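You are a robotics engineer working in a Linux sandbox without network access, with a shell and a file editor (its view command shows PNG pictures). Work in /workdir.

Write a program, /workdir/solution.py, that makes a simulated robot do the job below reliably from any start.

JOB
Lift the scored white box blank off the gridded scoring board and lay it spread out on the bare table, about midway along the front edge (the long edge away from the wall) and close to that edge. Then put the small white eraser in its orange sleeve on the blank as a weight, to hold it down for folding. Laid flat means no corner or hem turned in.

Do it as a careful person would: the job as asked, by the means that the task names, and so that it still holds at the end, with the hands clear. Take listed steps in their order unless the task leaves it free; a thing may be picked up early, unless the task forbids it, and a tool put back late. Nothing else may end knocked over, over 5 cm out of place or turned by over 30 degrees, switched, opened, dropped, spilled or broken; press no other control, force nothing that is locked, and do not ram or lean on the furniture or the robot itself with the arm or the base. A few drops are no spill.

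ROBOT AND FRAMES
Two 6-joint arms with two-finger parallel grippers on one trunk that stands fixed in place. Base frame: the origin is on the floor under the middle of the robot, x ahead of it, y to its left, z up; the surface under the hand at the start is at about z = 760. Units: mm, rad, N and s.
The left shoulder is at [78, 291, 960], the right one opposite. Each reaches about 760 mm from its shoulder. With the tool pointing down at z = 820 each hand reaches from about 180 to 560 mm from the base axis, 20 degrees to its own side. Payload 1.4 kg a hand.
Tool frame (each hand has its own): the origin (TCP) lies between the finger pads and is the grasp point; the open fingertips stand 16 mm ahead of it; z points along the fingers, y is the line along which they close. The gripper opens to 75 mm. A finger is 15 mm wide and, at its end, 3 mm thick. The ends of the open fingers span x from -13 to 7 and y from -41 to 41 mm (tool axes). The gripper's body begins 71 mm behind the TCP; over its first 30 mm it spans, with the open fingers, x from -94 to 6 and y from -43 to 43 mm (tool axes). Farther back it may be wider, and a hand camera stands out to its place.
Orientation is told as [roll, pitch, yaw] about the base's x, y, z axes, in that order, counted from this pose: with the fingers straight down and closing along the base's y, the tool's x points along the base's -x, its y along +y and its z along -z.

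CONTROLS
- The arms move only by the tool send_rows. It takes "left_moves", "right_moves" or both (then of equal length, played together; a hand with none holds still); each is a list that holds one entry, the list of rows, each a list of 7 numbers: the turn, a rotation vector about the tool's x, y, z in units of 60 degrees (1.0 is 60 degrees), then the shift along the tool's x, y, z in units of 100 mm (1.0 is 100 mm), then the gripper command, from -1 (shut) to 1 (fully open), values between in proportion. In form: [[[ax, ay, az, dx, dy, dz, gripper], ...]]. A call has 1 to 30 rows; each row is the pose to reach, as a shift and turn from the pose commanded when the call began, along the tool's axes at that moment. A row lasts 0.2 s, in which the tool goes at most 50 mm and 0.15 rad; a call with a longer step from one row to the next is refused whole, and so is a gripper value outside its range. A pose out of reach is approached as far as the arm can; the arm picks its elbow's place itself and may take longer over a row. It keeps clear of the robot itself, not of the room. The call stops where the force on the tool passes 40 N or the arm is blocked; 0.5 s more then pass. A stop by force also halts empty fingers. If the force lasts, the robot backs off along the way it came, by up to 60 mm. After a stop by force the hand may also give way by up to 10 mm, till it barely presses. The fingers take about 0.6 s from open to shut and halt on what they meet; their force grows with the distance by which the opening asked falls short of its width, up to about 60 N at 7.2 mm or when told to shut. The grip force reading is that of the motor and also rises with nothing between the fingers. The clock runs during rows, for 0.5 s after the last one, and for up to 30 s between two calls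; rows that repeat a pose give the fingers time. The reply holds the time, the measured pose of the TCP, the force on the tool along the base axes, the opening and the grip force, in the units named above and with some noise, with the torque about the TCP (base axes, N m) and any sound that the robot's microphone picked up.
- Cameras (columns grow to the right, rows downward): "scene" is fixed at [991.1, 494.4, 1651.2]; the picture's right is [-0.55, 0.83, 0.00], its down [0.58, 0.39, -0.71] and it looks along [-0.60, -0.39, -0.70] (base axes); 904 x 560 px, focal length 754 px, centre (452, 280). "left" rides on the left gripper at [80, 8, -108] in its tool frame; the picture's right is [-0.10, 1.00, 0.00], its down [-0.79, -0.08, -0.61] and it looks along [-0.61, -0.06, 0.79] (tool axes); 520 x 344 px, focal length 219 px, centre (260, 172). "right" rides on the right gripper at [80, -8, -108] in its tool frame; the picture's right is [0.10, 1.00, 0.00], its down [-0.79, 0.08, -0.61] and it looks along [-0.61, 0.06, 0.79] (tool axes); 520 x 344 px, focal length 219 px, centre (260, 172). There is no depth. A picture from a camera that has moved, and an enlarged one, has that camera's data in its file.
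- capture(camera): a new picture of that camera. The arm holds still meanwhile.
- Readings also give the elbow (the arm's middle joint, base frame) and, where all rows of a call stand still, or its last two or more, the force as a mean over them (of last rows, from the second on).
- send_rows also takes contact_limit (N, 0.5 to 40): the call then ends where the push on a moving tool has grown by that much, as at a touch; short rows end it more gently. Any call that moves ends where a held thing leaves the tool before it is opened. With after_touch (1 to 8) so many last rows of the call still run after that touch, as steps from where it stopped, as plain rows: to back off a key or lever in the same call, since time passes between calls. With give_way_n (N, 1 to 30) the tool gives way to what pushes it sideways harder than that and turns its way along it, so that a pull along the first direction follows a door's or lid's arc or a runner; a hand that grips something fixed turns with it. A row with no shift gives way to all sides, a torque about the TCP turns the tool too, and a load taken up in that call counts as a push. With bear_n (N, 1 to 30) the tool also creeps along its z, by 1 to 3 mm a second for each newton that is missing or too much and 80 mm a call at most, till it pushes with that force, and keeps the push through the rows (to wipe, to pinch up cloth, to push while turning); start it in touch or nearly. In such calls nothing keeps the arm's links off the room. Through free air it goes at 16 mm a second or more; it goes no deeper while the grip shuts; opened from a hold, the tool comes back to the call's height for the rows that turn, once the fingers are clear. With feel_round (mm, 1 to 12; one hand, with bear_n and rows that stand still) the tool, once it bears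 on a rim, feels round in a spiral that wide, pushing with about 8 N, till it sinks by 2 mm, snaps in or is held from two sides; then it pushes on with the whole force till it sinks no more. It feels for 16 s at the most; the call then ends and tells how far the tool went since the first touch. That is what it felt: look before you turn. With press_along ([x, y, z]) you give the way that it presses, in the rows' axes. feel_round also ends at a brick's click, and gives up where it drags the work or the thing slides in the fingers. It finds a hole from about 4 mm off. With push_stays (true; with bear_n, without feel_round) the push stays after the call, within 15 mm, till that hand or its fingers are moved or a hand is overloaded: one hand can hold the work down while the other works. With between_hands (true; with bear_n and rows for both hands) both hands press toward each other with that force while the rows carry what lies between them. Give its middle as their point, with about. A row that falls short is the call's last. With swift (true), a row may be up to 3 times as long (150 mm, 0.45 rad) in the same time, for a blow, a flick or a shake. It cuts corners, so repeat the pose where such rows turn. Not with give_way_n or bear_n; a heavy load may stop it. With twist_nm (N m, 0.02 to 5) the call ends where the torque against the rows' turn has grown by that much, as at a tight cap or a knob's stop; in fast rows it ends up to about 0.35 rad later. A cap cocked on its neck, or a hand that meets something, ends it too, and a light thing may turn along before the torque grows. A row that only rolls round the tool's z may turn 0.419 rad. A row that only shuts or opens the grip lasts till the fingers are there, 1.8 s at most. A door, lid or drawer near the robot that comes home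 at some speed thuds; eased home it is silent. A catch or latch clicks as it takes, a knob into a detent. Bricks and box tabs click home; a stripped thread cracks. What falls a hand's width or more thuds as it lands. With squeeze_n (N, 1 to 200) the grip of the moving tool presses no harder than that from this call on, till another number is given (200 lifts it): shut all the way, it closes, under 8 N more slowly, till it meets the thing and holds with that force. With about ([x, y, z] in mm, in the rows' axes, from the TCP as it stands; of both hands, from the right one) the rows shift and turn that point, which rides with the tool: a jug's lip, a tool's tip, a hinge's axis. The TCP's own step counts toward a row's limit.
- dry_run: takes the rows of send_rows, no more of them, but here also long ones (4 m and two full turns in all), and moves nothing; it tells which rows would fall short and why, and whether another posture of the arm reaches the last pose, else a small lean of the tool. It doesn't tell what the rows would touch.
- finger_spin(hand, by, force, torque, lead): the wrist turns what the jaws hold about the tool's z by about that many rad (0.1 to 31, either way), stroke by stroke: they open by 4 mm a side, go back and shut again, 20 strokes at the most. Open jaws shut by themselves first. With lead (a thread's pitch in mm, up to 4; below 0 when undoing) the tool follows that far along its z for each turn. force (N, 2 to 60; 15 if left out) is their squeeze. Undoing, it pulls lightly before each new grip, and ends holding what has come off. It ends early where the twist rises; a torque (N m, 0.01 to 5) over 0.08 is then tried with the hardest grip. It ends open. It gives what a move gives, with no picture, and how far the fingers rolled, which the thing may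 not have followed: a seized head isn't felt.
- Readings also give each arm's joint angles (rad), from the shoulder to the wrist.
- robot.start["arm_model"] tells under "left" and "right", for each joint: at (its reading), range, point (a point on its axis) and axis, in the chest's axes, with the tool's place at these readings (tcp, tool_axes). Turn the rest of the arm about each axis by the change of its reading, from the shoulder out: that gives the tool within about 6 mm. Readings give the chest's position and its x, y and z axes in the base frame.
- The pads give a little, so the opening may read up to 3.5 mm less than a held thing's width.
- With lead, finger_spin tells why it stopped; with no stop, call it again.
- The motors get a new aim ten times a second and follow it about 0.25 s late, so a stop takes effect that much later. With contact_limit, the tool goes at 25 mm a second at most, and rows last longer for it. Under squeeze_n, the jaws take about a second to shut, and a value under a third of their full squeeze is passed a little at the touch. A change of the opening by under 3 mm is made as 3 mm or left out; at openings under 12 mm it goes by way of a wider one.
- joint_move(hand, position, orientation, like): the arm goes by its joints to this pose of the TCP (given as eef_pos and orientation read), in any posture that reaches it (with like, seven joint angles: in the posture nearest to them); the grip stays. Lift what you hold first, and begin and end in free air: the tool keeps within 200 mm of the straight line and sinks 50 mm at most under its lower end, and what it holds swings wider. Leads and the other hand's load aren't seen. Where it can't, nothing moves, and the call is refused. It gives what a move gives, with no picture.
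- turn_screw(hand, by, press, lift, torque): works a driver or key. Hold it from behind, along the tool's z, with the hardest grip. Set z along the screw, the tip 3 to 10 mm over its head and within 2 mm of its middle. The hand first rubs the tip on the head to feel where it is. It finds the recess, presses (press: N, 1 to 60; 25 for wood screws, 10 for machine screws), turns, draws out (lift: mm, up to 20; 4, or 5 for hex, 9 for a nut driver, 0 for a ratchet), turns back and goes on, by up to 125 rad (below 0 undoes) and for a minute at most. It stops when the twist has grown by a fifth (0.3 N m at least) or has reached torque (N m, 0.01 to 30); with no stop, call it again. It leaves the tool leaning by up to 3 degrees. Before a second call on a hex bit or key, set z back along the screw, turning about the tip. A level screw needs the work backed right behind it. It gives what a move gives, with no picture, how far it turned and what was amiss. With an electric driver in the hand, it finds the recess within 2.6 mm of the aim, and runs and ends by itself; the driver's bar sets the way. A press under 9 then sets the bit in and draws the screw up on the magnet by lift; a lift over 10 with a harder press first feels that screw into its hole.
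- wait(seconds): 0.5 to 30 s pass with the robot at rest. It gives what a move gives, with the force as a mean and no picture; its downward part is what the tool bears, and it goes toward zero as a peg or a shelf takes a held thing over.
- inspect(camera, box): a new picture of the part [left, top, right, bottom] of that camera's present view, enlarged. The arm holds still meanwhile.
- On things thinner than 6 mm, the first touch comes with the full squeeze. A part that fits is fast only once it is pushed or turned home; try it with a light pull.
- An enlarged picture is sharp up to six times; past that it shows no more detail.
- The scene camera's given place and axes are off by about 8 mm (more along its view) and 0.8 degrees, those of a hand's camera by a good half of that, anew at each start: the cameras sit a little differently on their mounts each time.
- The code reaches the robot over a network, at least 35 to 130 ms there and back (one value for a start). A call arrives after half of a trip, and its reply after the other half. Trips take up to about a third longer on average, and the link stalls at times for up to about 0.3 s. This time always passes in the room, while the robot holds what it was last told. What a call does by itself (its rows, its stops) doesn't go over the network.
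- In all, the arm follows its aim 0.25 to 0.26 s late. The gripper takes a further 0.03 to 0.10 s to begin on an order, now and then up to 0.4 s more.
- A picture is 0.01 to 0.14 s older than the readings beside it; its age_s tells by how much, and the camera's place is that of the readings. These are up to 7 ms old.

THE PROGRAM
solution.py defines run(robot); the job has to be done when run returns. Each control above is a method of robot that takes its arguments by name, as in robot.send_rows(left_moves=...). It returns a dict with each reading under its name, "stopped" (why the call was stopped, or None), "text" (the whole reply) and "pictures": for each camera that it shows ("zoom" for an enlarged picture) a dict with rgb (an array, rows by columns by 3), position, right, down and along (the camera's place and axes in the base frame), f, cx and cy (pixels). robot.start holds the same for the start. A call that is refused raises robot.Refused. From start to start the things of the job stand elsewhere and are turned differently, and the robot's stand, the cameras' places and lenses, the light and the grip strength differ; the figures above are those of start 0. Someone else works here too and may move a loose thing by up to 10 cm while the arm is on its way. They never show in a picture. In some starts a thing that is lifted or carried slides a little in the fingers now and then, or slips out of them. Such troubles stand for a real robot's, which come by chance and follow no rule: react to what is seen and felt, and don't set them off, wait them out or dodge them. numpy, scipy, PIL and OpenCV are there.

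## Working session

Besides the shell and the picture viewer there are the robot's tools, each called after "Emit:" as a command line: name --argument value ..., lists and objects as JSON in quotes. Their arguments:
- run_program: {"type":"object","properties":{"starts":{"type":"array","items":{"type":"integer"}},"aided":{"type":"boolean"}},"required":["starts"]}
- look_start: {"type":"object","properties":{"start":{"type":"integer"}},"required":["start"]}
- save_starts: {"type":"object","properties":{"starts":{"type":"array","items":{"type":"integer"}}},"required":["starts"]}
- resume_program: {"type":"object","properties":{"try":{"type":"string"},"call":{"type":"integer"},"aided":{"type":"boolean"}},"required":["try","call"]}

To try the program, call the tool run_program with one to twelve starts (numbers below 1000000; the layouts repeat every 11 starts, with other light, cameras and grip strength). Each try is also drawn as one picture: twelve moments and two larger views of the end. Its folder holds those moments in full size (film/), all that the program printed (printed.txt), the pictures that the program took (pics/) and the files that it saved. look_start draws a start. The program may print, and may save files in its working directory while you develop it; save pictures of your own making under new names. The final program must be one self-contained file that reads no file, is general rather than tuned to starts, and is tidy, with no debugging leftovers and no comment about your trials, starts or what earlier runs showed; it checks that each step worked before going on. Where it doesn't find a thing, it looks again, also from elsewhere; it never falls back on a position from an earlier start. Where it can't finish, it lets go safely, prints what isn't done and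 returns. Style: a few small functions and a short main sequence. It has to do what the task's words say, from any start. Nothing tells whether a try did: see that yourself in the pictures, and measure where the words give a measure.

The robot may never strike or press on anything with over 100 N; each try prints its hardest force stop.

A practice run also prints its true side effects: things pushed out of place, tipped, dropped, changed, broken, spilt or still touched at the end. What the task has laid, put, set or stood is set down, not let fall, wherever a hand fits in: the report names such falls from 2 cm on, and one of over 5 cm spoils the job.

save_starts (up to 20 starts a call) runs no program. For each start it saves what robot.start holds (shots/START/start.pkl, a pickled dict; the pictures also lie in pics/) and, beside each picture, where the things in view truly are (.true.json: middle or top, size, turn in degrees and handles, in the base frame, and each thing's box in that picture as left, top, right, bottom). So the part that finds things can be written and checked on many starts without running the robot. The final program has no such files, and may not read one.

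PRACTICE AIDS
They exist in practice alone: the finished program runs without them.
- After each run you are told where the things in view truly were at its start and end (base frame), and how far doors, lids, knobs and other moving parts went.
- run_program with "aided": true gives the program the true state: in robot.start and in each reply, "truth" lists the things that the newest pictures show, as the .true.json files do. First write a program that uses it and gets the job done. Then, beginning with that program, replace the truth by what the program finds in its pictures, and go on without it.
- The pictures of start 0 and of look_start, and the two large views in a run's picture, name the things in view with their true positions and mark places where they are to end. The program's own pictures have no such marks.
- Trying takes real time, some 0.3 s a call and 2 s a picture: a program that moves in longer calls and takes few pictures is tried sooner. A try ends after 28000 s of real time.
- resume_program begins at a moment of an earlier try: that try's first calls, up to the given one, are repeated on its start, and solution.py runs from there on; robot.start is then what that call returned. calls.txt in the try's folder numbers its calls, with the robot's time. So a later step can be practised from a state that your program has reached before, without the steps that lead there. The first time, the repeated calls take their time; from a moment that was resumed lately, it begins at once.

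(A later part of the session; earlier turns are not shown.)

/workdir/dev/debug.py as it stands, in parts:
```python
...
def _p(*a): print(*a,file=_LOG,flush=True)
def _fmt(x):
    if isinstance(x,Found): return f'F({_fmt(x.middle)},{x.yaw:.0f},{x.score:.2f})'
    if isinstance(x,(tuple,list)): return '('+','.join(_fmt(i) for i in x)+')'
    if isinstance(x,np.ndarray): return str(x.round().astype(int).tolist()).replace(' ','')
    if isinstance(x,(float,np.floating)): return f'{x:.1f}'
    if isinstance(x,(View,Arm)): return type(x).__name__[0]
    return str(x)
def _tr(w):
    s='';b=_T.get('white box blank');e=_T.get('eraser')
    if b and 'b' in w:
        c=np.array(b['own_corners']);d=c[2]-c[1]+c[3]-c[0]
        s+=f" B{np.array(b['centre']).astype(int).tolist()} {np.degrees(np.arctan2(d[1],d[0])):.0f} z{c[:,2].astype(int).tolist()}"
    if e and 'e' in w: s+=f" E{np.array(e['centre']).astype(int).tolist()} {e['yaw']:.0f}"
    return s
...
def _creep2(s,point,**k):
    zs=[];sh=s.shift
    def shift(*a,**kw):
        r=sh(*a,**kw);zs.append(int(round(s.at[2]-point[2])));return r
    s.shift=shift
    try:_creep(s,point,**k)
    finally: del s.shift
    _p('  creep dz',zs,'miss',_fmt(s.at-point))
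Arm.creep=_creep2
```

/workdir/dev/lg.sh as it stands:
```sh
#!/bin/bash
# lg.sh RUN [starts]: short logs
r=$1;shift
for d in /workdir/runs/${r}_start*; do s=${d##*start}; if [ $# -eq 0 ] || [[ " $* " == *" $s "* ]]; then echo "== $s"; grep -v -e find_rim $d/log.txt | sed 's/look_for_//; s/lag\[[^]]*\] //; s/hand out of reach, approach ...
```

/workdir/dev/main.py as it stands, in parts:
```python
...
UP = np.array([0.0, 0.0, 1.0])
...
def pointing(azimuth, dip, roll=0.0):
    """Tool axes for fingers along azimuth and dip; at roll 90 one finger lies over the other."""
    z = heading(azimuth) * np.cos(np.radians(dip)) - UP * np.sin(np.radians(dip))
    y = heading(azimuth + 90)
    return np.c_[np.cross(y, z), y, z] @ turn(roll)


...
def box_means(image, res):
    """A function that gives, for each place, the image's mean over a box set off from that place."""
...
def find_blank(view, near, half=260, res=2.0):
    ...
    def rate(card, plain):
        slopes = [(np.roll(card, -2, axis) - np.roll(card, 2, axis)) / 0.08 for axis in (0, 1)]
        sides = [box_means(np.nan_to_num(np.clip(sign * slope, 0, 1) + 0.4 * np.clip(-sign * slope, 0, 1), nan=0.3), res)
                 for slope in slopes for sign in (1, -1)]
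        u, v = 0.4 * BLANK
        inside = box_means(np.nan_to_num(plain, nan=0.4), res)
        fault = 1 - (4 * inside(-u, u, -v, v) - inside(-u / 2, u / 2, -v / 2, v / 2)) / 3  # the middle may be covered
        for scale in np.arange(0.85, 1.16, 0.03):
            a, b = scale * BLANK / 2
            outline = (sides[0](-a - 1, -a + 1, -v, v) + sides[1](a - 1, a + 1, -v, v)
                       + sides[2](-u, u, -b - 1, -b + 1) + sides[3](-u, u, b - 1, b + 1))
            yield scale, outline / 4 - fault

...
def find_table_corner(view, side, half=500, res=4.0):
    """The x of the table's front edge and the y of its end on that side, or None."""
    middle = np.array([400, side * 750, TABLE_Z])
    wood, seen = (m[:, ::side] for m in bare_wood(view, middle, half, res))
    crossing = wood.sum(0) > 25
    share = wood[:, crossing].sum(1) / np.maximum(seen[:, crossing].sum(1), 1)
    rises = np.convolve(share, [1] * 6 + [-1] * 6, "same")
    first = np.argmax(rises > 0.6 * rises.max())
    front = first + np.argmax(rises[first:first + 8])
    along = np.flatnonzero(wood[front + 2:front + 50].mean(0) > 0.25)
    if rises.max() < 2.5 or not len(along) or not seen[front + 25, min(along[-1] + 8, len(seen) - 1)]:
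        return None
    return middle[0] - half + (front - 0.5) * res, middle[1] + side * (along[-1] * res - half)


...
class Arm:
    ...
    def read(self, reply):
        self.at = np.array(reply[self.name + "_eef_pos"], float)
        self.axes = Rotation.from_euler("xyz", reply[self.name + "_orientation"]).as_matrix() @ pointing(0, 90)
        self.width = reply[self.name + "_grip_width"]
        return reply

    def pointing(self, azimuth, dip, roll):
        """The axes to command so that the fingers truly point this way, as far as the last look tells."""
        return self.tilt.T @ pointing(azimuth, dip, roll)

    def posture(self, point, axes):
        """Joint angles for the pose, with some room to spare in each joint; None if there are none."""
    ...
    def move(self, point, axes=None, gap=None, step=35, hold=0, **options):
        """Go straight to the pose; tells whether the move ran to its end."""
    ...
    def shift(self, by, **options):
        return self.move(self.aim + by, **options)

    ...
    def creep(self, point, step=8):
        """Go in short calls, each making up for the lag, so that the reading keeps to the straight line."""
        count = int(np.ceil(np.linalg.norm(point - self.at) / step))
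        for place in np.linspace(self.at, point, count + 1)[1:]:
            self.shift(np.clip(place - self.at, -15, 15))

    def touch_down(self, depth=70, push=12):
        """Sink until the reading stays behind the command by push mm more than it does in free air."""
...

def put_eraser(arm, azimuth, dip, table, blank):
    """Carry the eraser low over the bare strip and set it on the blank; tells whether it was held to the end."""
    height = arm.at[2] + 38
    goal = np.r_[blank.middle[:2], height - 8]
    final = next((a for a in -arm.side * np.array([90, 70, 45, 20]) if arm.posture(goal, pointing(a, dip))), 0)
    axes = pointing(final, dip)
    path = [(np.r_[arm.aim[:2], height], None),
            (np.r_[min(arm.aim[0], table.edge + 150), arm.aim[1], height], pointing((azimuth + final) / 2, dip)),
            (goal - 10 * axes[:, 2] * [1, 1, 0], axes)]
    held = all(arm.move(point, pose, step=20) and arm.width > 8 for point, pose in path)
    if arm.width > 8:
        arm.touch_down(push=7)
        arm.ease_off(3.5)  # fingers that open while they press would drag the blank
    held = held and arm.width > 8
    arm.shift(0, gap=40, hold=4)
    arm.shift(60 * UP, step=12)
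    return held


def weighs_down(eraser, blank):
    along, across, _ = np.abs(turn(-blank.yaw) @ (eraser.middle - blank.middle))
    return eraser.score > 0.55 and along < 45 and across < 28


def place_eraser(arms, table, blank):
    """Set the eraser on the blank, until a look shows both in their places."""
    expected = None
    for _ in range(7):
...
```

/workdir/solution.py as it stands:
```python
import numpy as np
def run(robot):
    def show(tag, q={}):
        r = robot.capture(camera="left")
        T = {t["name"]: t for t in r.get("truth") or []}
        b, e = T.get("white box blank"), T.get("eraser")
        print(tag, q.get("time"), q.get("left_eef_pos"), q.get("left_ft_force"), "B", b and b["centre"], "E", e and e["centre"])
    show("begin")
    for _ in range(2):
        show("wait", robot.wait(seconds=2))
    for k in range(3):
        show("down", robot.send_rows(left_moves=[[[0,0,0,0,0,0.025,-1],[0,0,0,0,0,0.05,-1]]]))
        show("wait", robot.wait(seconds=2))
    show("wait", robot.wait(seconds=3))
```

```bash
cd /workdir/dev && python - <<'E'
s=open('main.py').read()
a=s.index('def put_eraser');b=s.index('def weighs_down')
s=s[:a]+'''def put_eraser(arm, azimuth, dip, table, blank):
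    """Carry the eraser low over the bare strip and set it on the blank; tells whether it was held to the end."""
    def carry(*path):
        return all(arm.move(point, pose, step=20) and arm.width > 8 for point, pose in path)

    height = arm.at[2] + 38
    beside = np.r_[blank.middle[:2] + [0, arm.side * 175], height - 8]
    final = next((a for a in -arm.side * np.array([90, 70, 45, 20])
                  if all(arm.posture(point, pointing(a, dip)) for point in (beside, blank.middle + 30 * UP))), 0)
    axes = pointing(final, dip)
    goal = (blank.middle - 10 * axes[:, 2])[:2]
    held = carry((np.r_[arm.aim[:2], height], None),
                 (np.r_[min(arm.aim[0], table.edge + 150), arm.aim[1], height], pointing((azimuth + final) / 2, dip)),
                 (beside, axes))
    if arm.width > 8:
        arm.touch_down(push=7)  # the height is felt on the bare table, as pressing on the card would push it away
        level = arm.at[2]
        held = held and carry((np.r_[arm.aim[:2], level + 28], None), (np.r_[goal, level + 24], None))
        if arm.width > 8:
            arm.creep(np.r_[arm.at[:2], level + 3], step=6)
    held = held and arm.width > 8
    arm.shift(0, gap=40, hold=4)
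    arm.shift(60 * UP, step=12)
    return held


'''+s[b:]
open('main.py','w').write(s)
d=open('debug.py').read()
d=d.replace("""    _p('  creep dz',zs,'miss',_fmt(s.at-point))""","""    _p('  creep dz',zs,'miss',_fmt(s.at-point))
    if s.width>8 and s.gap==0:
        s.robot.capture(camera=s.name);_p('  at release',_tr('be'),_T.get('eraser',{}).get('centre'))""")
open('debug.py','w').write(d)
E
cat main.py debug.py > ../solution.py
```

```text
(no output)
```

Emit:
run_program --starts '[107,101,106,110]' --aided true

```text
start 107: the program ran to its end; ended at 158 s after 133 calls; force stops 0; side effects: none; picture: runs/022_start107/film.png
truly, at the start (base frame, mm): white box blank middle [720.0, 82.0, 779.0], its own corners [[600.0, 114.0, 779.0], [630.0, -2.0, 779.0], [839.0, 50.0, 779.0], [810.0, 167.0, 779.0]], 100% lying open; table front strip top [355.0, 50.0, 760.0], turned -90.0 degrees; eraser middle [557.0, 342.0, 766.0], turned 169.0 degrees; swing-out ruler middle [569.0, -112.0, 773.0], turned to 0.0 degrees (shut 88.0, open 0.0); orange box blank middle [615.0, 435.0, 760.0], its own corners [[510.0, 501.0, 761.0], [504.0, 380.0, 761.0], [720.0, 369.0, 761.0], [726.0, 489.0, 761.0]], 100% lying open; grid sheet middle [648.0, 51.0, 760.0], its own corners [[508.0, 267.0, 760.0], [508.0, -165.0, 760.0], [788.0, -165.0, 760.0], [788.0, 267.0, 760.0]], 100% lying open; clear guide rail middle [717.0, 198.0, 813.0], turned to 91.0 degrees (shut 0.0, open 92.0)
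truly, at the end (base frame, mm): white box blank middle [351.0, 38.0, 760.0], its own corners [[272.0, -56.0, 760.0], [390.0, -79.0, 760.0], [430.0, 133.0, 760.0], [312.0, 156.0, 760.0]], 100% lying open; table front strip top [355.0, 50.0, 760.0], turned -90.0 degrees; eraser middle [350.0, 35.0, 766.0], turned 92.0 degrees; pulpboard coaster middle [535.0, -390.0, 761.0], turned -88.0 degrees; note card middle [532.0, -535.0, 760.0], its own corners [[497.0, -470.0, 760.0], [491.0, -597.0, 760.0], [567.0, -601.0, 760.0], [573.0, -474.0, 760.0]], 100% lying open; rubber stamp middle [607.0, -488.0, 773.0], turned -111.0 degrees; rubber stamp middle [622.0, -405.0, 773.0], turned -81.0 degrees; orange box blank middle [615.0, 435.0, 760.0], its own corners [[510.0, 501.0, 761.0], [504.0, 380.0, 761.0], [720.0, 369.0, 761.0], [726.0, 489.0, 761.0]], 100% lying open; cleaning cloth middle [352.0, -756.0, 762.0], its own corners [[267.0, -694.0, 761.0], [296.0, -840.0, 763.0], [437.0, -816.0, 767.0], [414.0, -671.0, 762.0]], 100% lying open; scored card base middle [610.0, 595.0, 760.0], its own corners [[500.0, 661.0, 761.0], [505.0, 521.0, 761.0], [720.0, 529.0, 761.0], [716.0, 668.0, 761.0]], 100% lying open; wooden plaque middle [532.0, -685.0, 763.0], turned -87.0 degrees; rubber stamp middle [628.0, -585.0, 773.0], turned -62.0 degrees; paper offcut middle [655.0, -271.0, 760.0], its own corners [[591.0, -266.0, 760.0], [629.0, -330.0, 760.0], [719.0, -276.0, 760.0], [681.0, -212.0, 760.0]], 100% lying open; swing-out ruler middle [569.0, -112.0, 773.0], turned to -0.0 degrees (shut 88.0, open 0.0); folded scrap paper middle [663.0, -262.0, 763.0], its own corners [[604.0, -239.0, 760.0], [656.0, -325.0, 760.0], [656.0, -324.0, 761.0], [605.0, -239.0, 761.0]], 51%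 lying open; folded paper slip middle [667.0, -251.0, 769.0], its own corners [[624.0, -232.0, 762.0], [659.0, -298.0, 762.0], [661.0, -297.0, 763.0], [626.0, -231.0, 763.0]], 52% lying open
truly, parts that move: swing-out ruler turns from 88 (shut) to 0 (open) degrees: 0 at the start, 0 to 0 on the way, -0 at the end; clear guide rail turns from 0 (shut) to 92 (open) degrees: 91 at the start, 91 to 91 on the way, 91 at the end; scoring slider slides from 0 (shut) to 305 (open) mm: 0 at the start, 0 to 0 on the way, 0 at the end; scoring button slides from 0 (shut) to 2 (open) mm: -0 at the start, -0 to -0 on the way, -0 at the end; punch lever turns from 0 (shut) to 8 (open) degrees: -0 at the start, -0 to -0 on the way, -0 at the end
Done: the blank lies at the front edge with the eraser on it.

start 101: the program ran to its end; ended at 161 s after 129 calls; force stops 0; side effects: none; picture: runs/022_start101/film.png
truly, at the start (base frame, mm): white box blank middle [620.0, 33.0, 779.0], its own corners [[500.0, 65.0, 779.0], [530.0, -52.0, 779.0], [739.0, 1.0, 779.0], [710.0, 118.0, 779.0]], 100% lying open; table front strip top [255.0, 0.0, 760.0], turned -90.0 degrees; eraser middle [385.0, 333.0, 766.0], turned 98.0 degrees; swing-out ruler middle [469.0, -162.0, 773.0], turned to 0.0 degrees (shut 88.0, open 0.0); orange box blank middle [515.0, 385.0, 760.0], its own corners [[410.0, 451.0, 761.0], [404.0, 330.0, 761.0], [620.0, 319.0, 761.0], [626.0, 440.0, 761.0]], 100% lying open; clear guide rail middle [617.0, 149.0, 813.0], turned to 91.0 degrees (shut 0.0, open 92.0); grid sheet middle [548.0, 1.0, 760.0], its own corners [[408.0, 217.0, 760.0], [408.0, -215.0, 760.0], [688.0, -215.0, 760.0], [688.0, 217.0, 760.0]], 100% lying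 open; scoring board middle [616.0, 33.0, 774.0], turned -90.0 degrees; scored card base middle [510.0, 545.0, 760.0], its own corners [[400.0, 611.0, 761.0], [405.0, 471.0, 761.0], [620.0, 479.0, 761.0], [615.0, 619.0, 761.0]], 100% lying open; folded paper slip middle [567.0, -301.0, 769.0], its own corners [[524.0, -281.0, 762.0], [559.0, -348.0, 762.0], [561.0, -347.0, 763.0], [526.0, -281.0, 763.0]], 52% lying open
truly, at the end (base frame, mm): white box blank middle [246.0, -19.0, 760.0], its own corners [[170.0, -117.0, 760.0], [289.0, -135.0, 760.0], [322.0, 78.0, 760.0], [203.0, 97.0, 760.0]], 100% lying open; table front strip top [255.0, 0.0, 760.0], turned -90.0 degrees; eraser middle [258.0, -33.0, 766.0], turned 91.0 degrees; pulpboard coaster middle [435.0, -440.0, 761.0], turned -88.0 degrees; orange box blank middle [512.0, 384.0, 760.0], its own corners [[408.0, 451.0, 761.0], [401.0, 330.0, 761.0], [617.0, 318.0, 761.0], [624.0, 438.0, 761.0]], 100% lying open; rubber stamp middle [522.0, -455.0, 773.0], turned -81.0 degrees; note card middle [432.0, -585.0, 760.0], its own corners [[397.0, -520.0, 760.0], [391.0, -646.0, 760.0], [467.0, -650.0, 760.0], [473.0, -524.0, 760.0]], 100% lying open; rubber stamp middle [507.0, -538.0, 773.0], turned -111.0 degrees; scored card base middle [510.0, 545.0, 760.0], its own corners [[400.0, 611.0, 761.0], [405.0, 471.0, 761.0], [620.0, 479.0, 761.0], [615.0, 619.0, 761.0]], 100% lying open; paper offcut middle [555.0, -321.0, 760.0], its own corners [[491.0, -316.0, 760.0], [529.0, -380.0, 760.0], [619.0, -326.0, 760.0], [581.0, -262.0, 760.0]], 100% lying open; folded scrap paper middle [564.0, -312.0, 763.0], its own corners [[504.0, -289.0, 760.0], [556.0, -375.0, 760.0], [556.0, -374.0, 761.0], [505.0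, -289.0, 761.0]], 51% lying open; folded paper slip middle [567.0, -301.0, 769.0], its own corners [[524.0, -281.0, 762.0], [559.0, -348.0, 762.0], [561.0, -347.0, 763.0], [526.0, -281.0, 763.0]], 52% lying open; swing-out ruler middle [469.0, -162.0, 773.0], turned to -0.0 degrees (shut 88.0, open 0.0); orange ink pad lid middle [608.0, -480.0, 776.0], turned to -0.0 degrees (shut 0.0, open 150.0); orange ink pad middle [610.0, -480.0, 767.0], turned -90.0 degrees; rubber stamp middle [528.0, -635.0, 773.0], turned -62.0 degrees
truly, parts that move: swing-out ruler turns from 88 (shut) to 0 (open) degrees: 0 at the start, 0 to 0 on the way, -0 at the end; clear guide rail turns from 0 (shut) to 92 (open) degrees: 91 at the start, 91 to 91 on the way, 91 at the end; black ink pad lid turns from 0 (shut) to 150 (open) degrees: -0 at the start, -0 to -0 on the way, -0 at the end; orange ink pad lid turns from 0 (shut) to 150 (open) degrees: -0 at the start, -0 to -0 on the way, -0 at the end; scoring slider slides from 0 (shut) to 305 (open) mm: 0 at the start, 0 to 0 on the way, 0 at the end; scoring button slides from 0 (shut) to 2 (open) mm: -0 at the start, -0 to -0 on the way, -0 at the end; punch lever turns from 0 (shut) to 8 (open) degrees: -0 at the start, -0 to -0 on the way, -0 at the end
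Done: the blank lies at the front edge with the eraser on it.

start 106: the program ran to its end; ended at 166 s after 139 calls; force stops 0; side effects: none; picture: runs/022_start106/film.png
truly, at the start (base frame, mm): white box blank middle [670.0, 32.0, 779.0], its own corners [[550.0, 64.0, 779.0], [580.0, -52.0, 779.0], [789.0, 0.0, 779.0], [760.0, 117.0, 779.0]], 100% lying open; table front strip top [305.0, 0.0, 760.0], turned -90.0 degrees; eraser middle [630.0, 246.0, 766.0], turned -32.0 degrees; swing-out ruler middle [519.0, -162.0, 773.0], turned to 0.0 degrees (shut 88.0, open 0.0); orange box blank middle [565.0, 385.0, 760.0], its own corners [[460.0, 451.0, 761.0], [454.0, 330.0, 761.0], [670.0, 319.0, 761.0], [676.0, 439.0, 761.0]], 100% lying open; grid sheet middle [598.0, 1.0, 760.0], its own corners [[458.0, 217.0, 760.0], [458.0, -215.0, 760.0], [738.0, -215.0, 760.0], [738.0, 217.0, 760.0]], 100% lying open; clear guide rail middle [667.0, 148.0, 813.0], turned to 91.0 degrees (shut 0.0, open 92.0); folded paper slip middle [617.0, -301.0, 769.0], its own corners [[574.0, -282.0, 762.0], [609.0, -348.0, 762.0], [611.0, -347.0, 763.0], [576.0, -281.0, 763.0]], 52% lying open; paper offcut middle [605.0, -321.0, 760.0], its own corners [[541.0, -316.0, 760.0], [579.0, -380.0, 760.0], [669.0, -326.0, 760.0], [631.0, -262.0, 760.0]], 100% lying open; folded scrap paper middle [613.0, -312.0, 763.0], its own corners [[554.0, -289.0, 760.0], [606.0, -375.0, 760.0], [606.0, -374.0, 761.0], [555.0, -289.0, 761.0]], 51% lying open; pulpboard coaster middle [485.0, -440.0, 761.0], turned -88.0 degrees; scoring board middle [666.0, 33.0, 774.0], turned -90.0 degrees
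truly, at the end (base frame, mm): white box blank middle [292.0, -30.0, 760.0], its own corners [[224.0, -133.0, 760.0], [344.0, -143.0, 760.0], [361.0, 73.0, 760.0], [241.0, 82.0, 760.0]], 100% lying open; table front strip top [305.0, 0.0, 760.0], turned -90.0 degrees; eraser middle [282.0, -25.0, 766.0], turned -90.0 degrees; pulpboard coaster middle [485.0, -440.0, 761.0], turned -88.0 degrees; note card middle [482.0, -585.0, 760.0], its own corners [[447.0, -520.0, 760.0], [440.0, -647.0, 760.0], [517.0, -651.0, 760.0], [523.0, -524.0, 760.0]], 100% lying open; orange box blank middle [565.0, 385.0, 760.0], its own corners [[460.0, 451.0, 761.0], [454.0, 330.0, 761.0], [670.0, 319.0, 761.0], [676.0, 439.0, 761.0]], 100% lying open; rubber stamp middle [572.0, -455.0, 773.0], turned -81.0 degrees; rubber stamp middle [557.0, -538.0, 773.0], turned -111.0 degrees; scored card base middle [560.0, 545.0, 760.0], its own corners [[450.0, 611.0, 761.0], [455.0, 471.0, 761.0], [670.0, 479.0, 761.0], [666.0, 618.0, 761.0]], 100% lying open; swing-out ruler middle [519.0, -162.0, 773.0], turned to 0.0 degrees (shut 88.0, open 0.0); paper offcut middle [605.0, -321.0, 760.0], its own corners [[541.0, -316.0, 760.0], [579.0, -380.0, 760.0], [669.0, -326.0, 760.0], [631.0, -262.0, 760.0]], 100% lying open; folded scrap paper middle [613.0, -312.0, 763.0], its own corners [[554.0, -289.0, 760.0], [606.0, -375.0, 760.0], [606.0, -374.0, 761.0], [555.0, -289.0, 761.0]], 51% lying open; folded paper slip middle [617.0, -301.0, 769.0], its own corners [[574.0, -282.0, 762.0], [609.0, -348.0, 762.0], [611.0, -347.0, 763.0], [576.0, -281.0, 763.0]], 52% lying open; rubber stamp middle [578.0, -635.0, 773.0], turned -62.0 degrees; orange ink pad lid middle [658.0, -480.0, 776.0], turned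 to -0.0 degrees (shut 0.0, open 150.0); orange ink pad middle [660.0, -480.0, 767.0], turned -90.0 degrees
truly, parts that move: swing-out ruler turns from 88 (shut) to 0 (open) degrees: 0 at the start, 0 to 0 on the way, 0 at the end; clear guide rail turns from 0 (shut) to 92 (open) degrees: 91 at the start, 91 to 91 on the way, 91 at the end; scoring slider slides from 0 (shut) to 305 (open) mm: 0 at the start, 0 to 0 on the way, 0 at the end; scoring button slides from 0 (shut) to 2 (open) mm: -0 at the start, -0 to -0 on the way, -0 at the end; orange ink pad lid turns from 0 (shut) to 150 (open) degrees: -0 at the start, -0 to -0 on the way, -0 at the end; punch lever turns from 0 (shut) to 8 (open) degrees: -0 at the start, -0 to -0 on the way, -0 at the end; punch ram slides from 0 (shut) to 11 (open) mm: -0 at the start, -0 to -0 on the way, -0 at the end
Done: the blank lies at the front edge with the eraser on it.

start 110: the program ran to its end; ended at 160 s after 134 calls; force stops 0; side effects: none; picture: runs/022_start110/film.png
truly, at the start (base frame, mm): white box blank middle [720.0, 32.0, 779.0], its own corners [[600.0, 64.0, 779.0], [630.0, -52.0, 779.0], [839.0, 0.0, 779.0], [810.0, 117.0, 779.0]], 100% lying open; table front strip top [355.0, 0.0, 760.0], turned -90.0 degrees; eraser middle [507.0, 287.0, 766.0], turned 5.0 degrees; swing-out ruler middle [569.0, -162.0, 773.0], turned to 0.0 degrees (shut 88.0, open 0.0); orange box blank middle [615.0, 385.0, 760.0], its own corners [[510.0, 451.0, 761.0], [504.0, 330.0, 761.0], [720.0, 319.0, 761.0], [726.0, 439.0, 761.0]], 100% lying open; clear guide rail middle [717.0, 148.0, 813.0], turned to 91.0 degrees (shut 0.0, open 92.0); grid sheet middle [648.0, 1.0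, 760.0], its own corners [[508.0, 217.0, 760.0], [508.0, -215.0, 760.0], [788.0, -215.0, 760.0], [788.0, 217.0, 760.0]], 100% lying open; scoring board middle [716.0, 33.0, 774.0], turned -90.0 degrees; folded paper slip middle [667.0, -301.0, 769.0], its own corners [[624.0, -282.0, 762.0], [659.0, -348.0, 762.0], [661.0, -347.0, 763.0], [626.0, -281.0, 763.0]], 52% lying open; pulpboard coaster middle [535.0, -440.0, 761.0], turned -88.0 degrees
truly, at the end (base frame, mm): white box blank middle [350.0, 5.0, 760.0], its own corners [[265.0, -85.0, 760.0], [382.0, -114.0, 760.0], [435.0, 95.0, 760.0], [318.0, 125.0, 760.0]], 100% lying open; table front strip top [355.0, 0.0, 760.0], turned -90.0 degrees; eraser middle [362.0, 12.0, 766.0], turned -92.0 degrees; pulpboard coaster middle [535.0, -440.0, 761.0], turned -88.0 degrees; note card middle [532.0, -585.0, 760.0], its own corners [[497.0, -520.0, 760.0], [490.0, -647.0, 760.0], [567.0, -651.0, 760.0], [573.0, -524.0, 760.0]], 100% lying open; orange box blank middle [615.0, 385.0, 760.0], its own corners [[510.0, 451.0, 761.0], [504.0, 330.0, 761.0], [720.0, 319.0, 761.0], [726.0, 439.0, 761.0]], 100% lying open; rubber stamp middle [622.0, -455.0, 773.0], turned -81.0 degrees; rubber stamp middle [607.0, -538.0, 773.0], turned -111.0 degrees; scored card base middle [610.0, 545.0, 760.0], its own corners [[500.0, 611.0, 761.0], [505.0, 471.0, 761.0], [720.0, 479.0, 761.0], [716.0, 618.0, 761.0]], 100% lying open; swing-out ruler middle [569.0, -162.0, 773.0], turned to -0.0 degrees (shut 88.0, open 0.0); bone folder middle [400.0, 741.0, 763.0], turned -90.0 degrees; paper offcut middle [655.0, -321.0, 760.0], its own corners [[591.0, -316.0, 760.0], [629.0, -380.0, 760.0], [719.0, -326.0, 760.0], [681.0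, -262.0, 760.0]], 100% lying open; folded scrap paper middle [663.0, -312.0, 763.0], its own corners [[604.0, -289.0, 760.0], [656.0, -375.0, 760.0], [656.0, -374.0, 761.0], [605.0, -289.0, 761.0]], 51% lying open; folded paper slip middle [667.0, -301.0, 769.0], its own corners [[624.0, -282.0, 762.0], [659.0, -348.0, 762.0], [661.0, -347.0, 763.0], [626.0, -281.0, 763.0]], 52% lying open
truly, parts that move: swing-out ruler turns from 88 (shut) to 0 (open) degrees: 0 at the start, 0 to 0 on the way, -0 at the end; clear guide rail turns from 0 (shut) to 92 (open) degrees: 91 at the start, 91 to 91 on the way, 91 at the end; scoring slider slides from 0 (shut) to 305 (open) mm: 0 at the start, 0 to 0 on the way, 0 at the end; scoring button slides from 0 (shut) to 2 (open) mm: -0 at the start, -0 to -0 on the way, -0 at the end; punch lever turns from 0 (shut) to 8 (open) degrees: -0 at the start, -0 to -0 on the way, -0 at the end
Done: the blank lies at the front edge with the eraser on it.
```

```bash
cd /workdir/dev && ./lg.sh 022 | grep -v -e 'survey' -e 'slide' -e pinch_
```

```text
== 101
t[2,-2,1] 15 blank (F([635,29,767],14,0.93) @[463,-62,975] w0.0  B[620,33,779] 14
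t[2,-2,1] 35 blank (F([636,-31,768],14,0.96) @[486,-86,966] w0.0  B[622,-26,779] 14
  creep dz [1,-1,0,-2,0,0,0,0,-1,0,0] miss [-1,-1,0]
58 carry_blank None @[312,-63,801] w1.2 
t[3,-1,-1] 74 blank (F([258,-23,766],81,0.87) @[252,-110,1000] w75.1  B[246,-19,760] 81
t[0,-1,1] 80 eraser F([380,343,772],100,0.93) @[370,277,1006] w75.1  E[385,333,766] 98
t[-2,-2,2] 85 eraser F([386,343,772],100,0.92) @[381,342,856] w56.0  E[385,333,766] 98
t[-2,-5,4] 101 eraser F([386,339,770],100,0.78) @[382,344,780] w56.0  E[385,333,766] 98
102 take_eraser (-80,90) @[383,343,783] w21.2 
  creep dz [19,12,6,0] miss [0,-1,0]
  at release  B[246,-19,760] 81 E[258,-34,766] 91 [258.0,-34.0,766.0]
122 put_eraser True @[256,-19,834] w40.0 
t[3,-1,-1] 128 blank (F([257,-22,766],81,0.79) @[250,-93,992] w75.1  B[246,-19,760] 81
== 106
t[-4,3,-2] 16 blank (F([657,23,805],14,0.97) @[512,-79,977] w0.0  B[670,32,779] 14
t[-4,3,-2] 41 blank (F([659,-32,805],15,0.98) @[507,-93,965] w0.0  B[673,-25,779] 15
  creep dz [-4,3,-1,0,0,-1,0,0,-1,0,0] miss [0,-1,0]
67 carry_blank None @[353,-89,802] w1.3 
t[-5,0,2] 81 blank (F([289,-18,772],85,0.87) @[299,-128,1002] w74.9  B[292,-30,760] 85
t[0,-4,1] 86 eraser F([636,258,772],328,0.73) @[420,260,1007] w74.9  E[630,246,766] -32
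t[-1,-3,0] 91 eraser F([632,251,772],328,0.80) @[617,268,851] w56.1  E[630,246,766] -32
t[-1,-3,1] 111 eraser F([635,244,768],328,0.83) @[626,252,774] w56.1  E[630,246,766] -32
112 take_eraser (-32,60) @[628,252,779] w20.8 
  creep dz [19,13,6,0] miss [0,0,0]
  at release  B[292,-30,760] 85 E[282,-25,766] -90 [282.0,-25.0,766.0]
132 put_eraser True @[286,-8,832] w39.9 
t[-5,0,2] 138 blank (F([285,-17,773],85,0.83) @[292,-112,994] w74.9  B[292,-30,760] 85
== 107
t[0,-1,1] 15 blank (F([721,83,785],14,0.94) @[559,-14,979] w0.0  B[720,82,779] 14
t[0,-1,1] 36 blank (F([723,25,785],13,0.95) @[572,-32,965] w0.0  B[721,25,779] 13
  creep dz [4,1,1,0,2,1,0,1,0,0,-1] miss [0,0,-1]
59 carry_blank None @[400,-22,802] w1.3 
t[0,0,1] 75 blank (F([351,35,769],79,0.96) @[348,-58,1000] w74.9  B[351,38,760] 79
t[0,0,2] 81 eraser F([556,343,772],168,0.94) @[418,375,974] w74.9  E[557,342,766] 169
t[0,-2,4] 86 eraser F([558,344,772],172,0.94) @[550,346,856] w56.1  E[557,342,766] 169
t[-1,-1,4] 103 eraser F([555,343,770],172,0.95) @[553,343,780] w56.1  E[557,342,766] 169
104 take_eraser (-12,80) @[552,343,781] w21.1 
  creep dz [20,14,11,5,0] miss [0,0,0]
  at release  B[351,38,760] 79 E[349,35,767] 92 [349.0,35.0,767.0]
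126 put_eraser True @[347,42,832] w40.3 
t[0,0,1] 132 blank (F([350,36,769],79,0.94) @[339,-46,995] w74.9  B[351,38,760] 79
== 110
t[-1,0,1] 15 blank (F([718,34,780],14,0.93) @[561,-51,978] w0.0  B[720,32,779] 14
t[-1,0,1] 36 blank (F([719,-25,781],14,0.96) @[569,-81,963] w0.0  B[720,-25,779] 14
  creep dz [2,0,0,0,0,-1,0,1,0,-1,1] miss [0,0,1]
59 carry_blank None @[400,-62,803] w1.3 
t[-1,0,2] 74 blank (F([354,4,762],76,0.94) @[350,-96,1001] w74.9  B[350,5,760] 76
t[3,0,0] 79 eraser F([522,288,772],8,0.93) @[421,339,975] w75.0  E[507,287,766] 5
t[4,-1,0] 84 eraser F([515,290,772],8,0.90) @[523,291,854] w56.0  E[507,287,766] 5
t[3,1,-1] 103 eraser F([510,288,770],4,0.86) @[510,290,779] w56.0  E[507,287,766] 5
104 take_eraser (8,90) @[510,290,780] w21.3 
  creep dz [22,15,9,4,3] miss [0,1,3]
  at release  B[350,5,760] 76 E[362,12,768] -92 [362.0,12.0,768.0]
126 put_eraser True @[354,7,828] w40.3 
t[-1,0,2] 133 blank (F([353,6,761],76,0.86) @[341,-84,995] w74.9  B[350,5,760] 76
```

```bash
cd /workdir/dev && python - <<'E'
s=open('main.py').read()
s=s.replace("arm.creep(np.r_[arm.at[:2], level + 3], step=6)","arm.creep(np.r_[arm.at[:2], level + 4], step=6)")
s=s.replace("""        sides = [box_means(np.nan_to_num(np.clip(sign * slope, 0, 1) + 0.4 * np.clip(-sign * slope, 0, 1), nan=0.3), res)
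                 for slope in slopes for sign in (1, -1)]
""","""        rises = [np.clip(sign * slope, 0, 1) + 0.4 * np.clip(-sign * slope, 0, 1)
                 for slope in slopes for sign in (1, -1)]
        sides = [box_means(np.nan_to_num(rise, nan=0.3), res) for rise in rises]
""")
s=s.replace("""    if rises.max() < 2.5 or not len(along) or not seen[front + 25, min(along[-1] + 8, len(seen) - 1)]:
""","""    if rises.max() < 2.5 or not len(along) or not seen[tuple(np.minimum([front + 25, along[-1] + 8], len(seen) - 1))]:
""")
open('main.py','w').write(s)
E
awk 'length>120' main.py; cp main.py main_v5.py; cp main.py ../solution.py; python -c "import ast;ast.parse(open('/workdir/solution.py').read())"; diff main_v4.py main_v5.py
```

```text
209c209
<         sides = [box_means(np.nan_to_num(np.clip(sign * slope, 0, 1) + 0.4 * np.clip(-sign * slope, 0, 1), nan=0.3), res)
---
>         rises = [np.clip(sign * slope, 0, 1) + 0.4 * np.clip(-sign * slope, 0, 1)
210a211
>         sides = [box_means(np.nan_to_num(rise, nan=0.3), res) for rise in rises]
282c283
<     if rises.max() < 2.5 or not len(along) or not seen[front + 25, min(along[-1] + 8, len(seen) - 1)]:
---
>     if rises.max() < 2.5 or not len(along) or not seen[tuple(np.minimum([front + 25, along[-1] + 8], len(seen) - 1))]:
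733a735,737
>     def carry(*path):
>         return all(arm.move(point, pose, step=20) and arm.width > 8 for point, pose in path)
> 
735,736c739,741
<     goal = np.r_[blank.middle[:2], height - 8]
<     final = next((a for a in -arm.side * np.array([90, 70, 45, 20]) if arm.posture(goal, pointing(a, dip))), 0)
---
>     beside = np.r_[blank.middle[:2] + [0, arm.side * 175], height - 8]
>     final = next((a for a in -arm.side * np.array([90, 70, 45, 20])
>                   if all(arm.posture(point, pointing(a, dip)) for point in (beside, blank.middle + 30 * UP))), 0)
738,741c743,746
<     path = [(np.r_[arm.aim[:2], height], None),
<             (np.r_[min(arm.aim[0], table.edge + 150), arm.aim[1], height], pointing((azimuth + final) / 2, dip)),
<             (goal - 10 * axes[:, 2] * [1, 1, 0], axes)]
<     held = all(arm.move(point, pose, step=20) and arm.width > 8 for point, pose in path)
---
>     goal = (blank.middle - 10 * axes[:, 2])[:2]
>     held = carry((np.r_[arm.aim[:2], height], None),
>                  (np.r_[min(arm.aim[0], table.edge + 150), arm.aim[1], height], pointing((azimuth + final) / 2, dip)),
>                  (beside, axes))
743,744c748,752
<         arm.touch_down(push=7)
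<         arm.ease_off(3.5)  # fingers that open while they press would drag the blank
---
>         arm.touch_down(push=7)  # the height is felt on the bare table, as pressing on the card would push it away
>         level = arm.at[2]
>         held = held and carry((np.r_[arm.aim[:2], level + 28], None), (np.r_[goal, level + 24], None))
>         if arm.width > 8:
>             arm.creep(np.r_[arm.at[:2], level + 4], step=6)
```

Emit:
run_program --starts '[200,201,202,203,204,205,206,207,208,209,210,211]'

```text
start 200: the program ran to its end; ended at 159 s after 130 calls; force stops 0; side effects: none; picture: runs/023_start200/film.png
truly, at the start (base frame, mm): white box blank middle [620.0, 33.0, 779.0], its own corners [[500.0, 65.0, 779.0], [530.0, -52.0, 779.0], [739.0, 1.0, 779.0], [710.0, 118.0, 779.0]], 100% lying open; table front strip top [255.0, 0.0, 760.0], turned -90.0 degrees; eraser middle [385.0, 333.0, 766.0], turned 98.0 degrees; swing-out ruler middle [469.0, -162.0, 773.0], turned to 0.0 degrees (shut 88.0, open 0.0); orange box blank middle [515.0, 385.0, 760.0], its own corners [[410.0, 451.0, 761.0], [404.0, 330.0, 761.0], [620.0, 319.0, 761.0], [626.0, 440.0, 761.0]], 100% lying open; grid sheet middle [548.0, 1.0, 760.0], its own corners [[408.0, 217.0, 760.0], [408.0, -215.0, 760.0], [688.0, -215.0, 760.0], [688.0, 217.0, 760.0]], 100% lying open; clear guide rail middle [617.0, 149.0, 813.0], turned to 91.0 degrees (shut 0.0, open 92.0); scoring board middle [616.0, 33.0, 774.0], turned -90.0 degrees; scored card base middle [510.0, 545.0, 760.0], its own corners [[400.0, 611.0, 761.0], [405.0, 471.0, 761.0], [620.0, 479.0, 761.0], [615.0, 619.0, 761.0]], 100% lying open; folded paper slip middle [567.0, -301.0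, 769.0], its own corners [[524.0, -281.0, 762.0], [559.0, -348.0, 762.0], [561.0, -347.0, 763.0], [526.0, -281.0, 763.0]], 52% lying open; folded scrap paper middle [564.0, -312.0, 763.0], its own corners [[504.0, -289.0, 760.0], [556.0, -375.0, 760.0], [556.0, -374.0, 761.0], [505.0, -289.0, 761.0]], 51% lying open
truly, at the end (base frame, mm): white box blank middle [247.0, 4.0, 760.0], its own corners [[175.0, -96.0, 760.0], [295.0, -110.0, 760.0], [319.0, 105.0, 760.0], [199.0, 118.0, 760.0]], 100% lying open; table front strip top [255.0, 0.0, 760.0], turned -90.0 degrees; eraser middle [257.0, -12.0, 766.0], turned -89.0 degrees; pulpboard coaster middle [435.0, -440.0, 761.0], turned -88.0 degrees; rubber stamp middle [522.0, -455.0, 773.0], turned -81.0 degrees; orange box blank middle [514.0, 385.0, 760.0], its own corners [[410.0, 451.0, 761.0], [403.0, 330.0, 761.0], [619.0, 319.0, 761.0], [625.0, 439.0, 761.0]], 100% lying open; note card middle [432.0, -585.0, 760.0], its own corners [[397.0, -520.0, 760.0], [391.0, -646.0, 760.0], [467.0, -650.0, 760.0], [473.0, -524.0, 760.0]], 100% lying open; rubber stamp middle [507.0, -538.0, 773.0], turned -111.0 degrees; scored card base middle [510.0, 545.0, 760.0], its own corners [[400.0, 611.0, 761.0], [405.0, 471.0, 761.0], [620.0, 479.0, 761.0], [615.0, 619.0, 761.0]], 100% lying open; paper offcut middle [555.0, -321.0, 760.0], its own corners [[491.0, -316.0, 760.0], [529.0, -380.0, 760.0], [619.0, -326.0, 760.0], [581.0, -262.0, 760.0]], 100% lying open; folded scrap paper middle [564.0, -312.0, 763.0], its own corners [[504.0, -289.0, 760.0], [556.0, -375.0, 760.0], [556.0, -374.0, 761.0], [505.0, -289.0, 761.0]], 51% lying open; folded paper slip middle [567.0, -301.0, 769.0], its own corners [[524.0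, -281.0, 762.0], [559.0, -348.0, 762.0], [561.0, -347.0, 763.0], [526.0, -281.0, 763.0]], 52% lying open; swing-out ruler middle [469.0, -162.0, 773.0], turned to -0.0 degrees (shut 88.0, open 0.0); orange ink pad lid middle [608.0, -480.0, 776.0], turned to -0.0 degrees (shut 0.0, open 150.0); orange ink pad middle [610.0, -480.0, 767.0], turned -90.0 degrees; rubber stamp middle [528.0, -635.0, 773.0], turned -62.0 degrees
truly, parts that move: swing-out ruler turns from 88 (shut) to 0 (open) degrees: 0 at the start, 0 to 0 on the way, -0 at the end; clear guide rail turns from 0 (shut) to 92 (open) degrees: 91 at the start, 91 to 91 on the way, 91 at the end; black ink pad lid turns from 0 (shut) to 150 (open) degrees: -0 at the start, -0 to -0 on the way, -0 at the end; orange ink pad lid turns from 0 (shut) to 150 (open) degrees: -0 at the start, -0 to -0 on the way, -0 at the end; scoring slider slides from 0 (shut) to 305 (open) mm: 0 at the start, 0 to 0 on the way, 0 at the end; scoring button slides from 0 (shut) to 2 (open) mm: -0 at the start, -0 to -0 on the way, -0 at the end
Done: the blank lies at the front edge with the eraser on it.

start 201: the program ran to its end; ended at 150 s after 126 calls; force stops 0; side effects: none; picture: runs/023_start201/film.png
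truly, at the start (base frame, mm): white box blank middle [670.0, 32.0, 779.0], its own corners [[550.0, 64.0, 779.0], [580.0, -52.0, 779.0], [789.0, 0.0, 779.0], [760.0, 117.0, 779.0]], 100% lying open; table front strip top [305.0, 0.0, 760.0], turned -90.0 degrees; eraser middle [499.0, 259.0, 766.0], turned -134.0 degrees; swing-out ruler middle [519.0, -162.0, 773.0], turned to 0.0 degrees (shut 88.0, open 0.0); orange box blank middle [565.0, 385.0, 760.0], its own corners [[460.0, 451.0, 761.0], [454.0, 330.0, 761.0], [670.0, 319.0, 761.0], [676.0, 439.0, 761.0]], 100% lying open; grid sheet middle [598.0, 1.0, 760.0], its own corners [[458.0, 217.0, 760.0], [458.0, -215.0, 760.0], [738.0, -215.0, 760.0], [738.0, 217.0, 760.0]], 100% lying open; clear guide rail middle [667.0, 148.0, 813.0], turned to 91.0 degrees (shut 0.0, open 92.0); folded paper slip middle [617.0, -301.0, 769.0], its own corners [[574.0, -282.0, 762.0], [609.0, -348.0, 762.0], [611.0, -347.0, 763.0], [576.0, -281.0, 763.0]], 52% lying open; scoring board middle [666.0, 33.0, 774.0], turned -90.0 degrees; folded scrap paper middle [613.0, -312.0, 763.0], its own corners [[554.0, -289.0, 760.0], [606.0, -375.0, 760.0], [606.0, -374.0, 761.0], [555.0, -289.0, 761.0]], 51% lying open; paper offcut middle [605.0, -321.0, 760.0], its own corners [[541.0, -316.0, 760.0], [579.0, -380.0, 760.0], [669.0, -326.0, 760.0], [631.0, -262.0, 760.0]], 100% lying open; pulpboard coaster middle [485.0, -440.0, 761.0], turned -88.0 degrees
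truly, at the end (base frame, mm): white box blank middle [292.0, -11.0, 760.0], its own corners [[207.0, -101.0, 760.0], [324.0, -130.0, 760.0], [376.0, 79.0, 760.0], [259.0, 108.0, 760.0]], 100% lying open; table front strip top [305.0, 0.0, 760.0], turned -90.0 degrees; eraser middle [303.0, -14.0, 766.0], turned 89.0 degrees; pulpboard coaster middle [485.0, -440.0, 761.0], turned -88.0 degrees; note card middle [482.0, -585.0, 760.0], its own corners [[447.0, -520.0, 760.0], [440.0, -647.0, 760.0], [517.0, -651.0, 760.0], [523.0, -524.0, 760.0]], 100% lying open; orange box blank middle [565.0, 385.0, 760.0], its own corners [[460.0, 451.0, 761.0], [454.0, 330.0, 761.0], [670.0, 319.0, 761.0], [676.0, 439.0, 761.0]], 100% lying open; rubber stamp middle [572.0, -455.0, 773.0], turned -81.0 degrees; rubber stamp middle [557.0, -538.0, 773.0], turned -111.0 degrees; scored card base middle [560.0, 545.0, 760.0], its own corners [[450.0, 611.0, 761.0], [455.0, 471.0, 761.0], [670.0, 479.0, 761.0], [666.0, 618.0, 761.0]], 100% lying open; paper offcut middle [605.0, -321.0, 760.0], its own corners [[541.0, -316.0, 760.0], [579.0, -380.0, 760.0], [669.0, -326.0, 760.0], [631.0, -262.0, 760.0]], 100% lying open; swing-out ruler middle [519.0, -162.0, 773.0], turned to -0.0 degrees (shut 88.0, open 0.0); folded scrap paper middle [613.0, -312.0, 763.0], its own corners [[554.0, -289.0, 760.0], [606.0, -375.0, 760.0], [606.0, -374.0, 761.0], [555.0, -289.0, 761.0]], 51% lying open; folded paper slip middle [617.0, -301.0, 769.0], its own corners [[574.0, -282.0, 762.0], [609.0, -348.0, 762.0], [611.0, -347.0, 763.0], [576.0, -281.0, 763.0]], 52% lying open; rubber stamp middle [578.0, -635.0, 773.0], turned -62.0 degrees; orange ink pad lid middle [658.0, -480.0, 776.0], turned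 to -0.0 degrees (shut 0.0, open 150.0); orange ink pad middle [660.0, -480.0, 767.0], turned -90.0 degrees
truly, parts that move: swing-out ruler turns from 88 (shut) to 0 (open) degrees: 0 at the start, 0 to 0 on the way, -0 at the end; clear guide rail turns from 0 (shut) to 92 (open) degrees: 91 at the start, 91 to 91 on the way, 91 at the end; scoring slider slides from 0 (shut) to 305 (open) mm: 0 at the start, 0 to 0 on the way, 0 at the end; scoring button slides from 0 (shut) to 2 (open) mm: -0 at the start, -0 to -0 on the way, -0 at the end; punch lever turns from 0 (shut) to 8 (open) degrees: -0 at the start, -0 to -0 on the way, -0 at the end; orange ink pad lid turns from 0 (shut) to 150 (open) degrees: -0 at the start, -0 to -0 on the way, -0 at the end
Done: the blank lies at the front edge with the eraser on it.

start 202: the program ran to its end; ended at 156 s after 133 calls; force stops 0; side effects: none; picture: runs/023_start202/film.png
truly, at the start (base frame, mm): white box blank middle [670.0, 33.0, 779.0], its own corners [[550.0, 65.0, 779.0], [580.0, -52.0, 779.0], [789.0, 1.0, 779.0], [760.0, 118.0, 779.0]], 100% lying open; table front strip top [305.0, 0.0, 760.0], turned -90.0 degrees; eraser middle [522.0, 287.0, 766.0], turned -174.0 degrees; swing-out ruler middle [519.0, -162.0, 773.0], turned to 0.0 degrees (shut 88.0, open 0.0); grid sheet middle [598.0, 1.0, 760.0], its own corners [[458.0, 217.0, 760.0], [458.0, -215.0, 760.0], [738.0, -215.0, 760.0], [738.0, 217.0, 760.0]], 100% lying open; clear guide rail middle [667.0, 149.0, 813.0], turned to 91.0 degrees (shut 0.0, open 92.0); orange box blank middle [565.0, 385.0, 760.0], its own corners [[460.0, 451.0, 761.0], [454.0, 330.0, 761.0], [670.0, 319.0, 761.0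], [676.0, 440.0, 761.0]], 100% lying open; scoring board middle [666.0, 33.0, 774.0], turned -90.0 degrees
truly, at the end (base frame, mm): white box blank middle [282.0, 14.0, 760.0], its own corners [[206.0, -84.0, 760.0], [326.0, -102.0, 760.0], [358.0, 111.0, 760.0], [239.0, 129.0, 760.0]], 100% lying open; table front strip top [305.0, 0.0, 760.0], turned -90.0 degrees; eraser middle [297.0, 16.0, 766.0], turned 90.0 degrees; pulpboard coaster middle [485.0, -440.0, 761.0], turned -88.0 degrees; note card middle [482.0, -585.0, 760.0], its own corners [[447.0, -520.0, 760.0], [441.0, -646.0, 760.0], [517.0, -650.0, 760.0], [523.0, -524.0, 760.0]], 100% lying open; rubber stamp middle [572.0, -455.0, 773.0], turned -81.0 degrees; orange box blank middle [565.0, 385.0, 760.0], its own corners [[460.0, 451.0, 761.0], [454.0, 330.0, 761.0], [670.0, 319.0, 761.0], [676.0, 440.0, 761.0]], 100% lying open; rubber stamp middle [557.0, -538.0, 773.0], turned -111.0 degrees; scored card base middle [560.0, 545.0, 760.0], its own corners [[450.0, 611.0, 761.0], [455.0, 471.0, 761.0], [670.0, 479.0, 761.0], [665.0, 619.0, 761.0]], 100% lying open; paper offcut middle [605.0, -321.0, 760.0], its own corners [[541.0, -316.0, 760.0], [579.0, -380.0, 760.0], [669.0, -326.0, 760.0], [631.0, -262.0, 760.0]], 100% lying open; swing-out ruler middle [519.0, -162.0, 773.0], turned to -0.0 degrees (shut 88.0, open 0.0); folded scrap paper middle [614.0, -312.0, 763.0], its own corners [[554.0, -289.0, 760.0], [606.0, -375.0, 760.0], [606.0, -374.0, 761.0], [555.0, -289.0, 761.0]], 51% lying open; folded paper slip middle [617.0, -301.0, 769.0], its own corners [[574.0, -281.0, 762.0], [609.0, -348.0, 762.0], [611.0, -347.0, 763.0], [576.0, -281.0, 763.0]], 52% lying open; rubber stamp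 middle [578.0, -635.0, 773.0], turned -62.0 degrees; orange ink pad lid middle [658.0, -480.0, 776.0], turned to -0.0 degrees (shut 0.0, open 150.0); orange ink pad middle [660.0, -480.0, 767.0], turned -90.0 degrees
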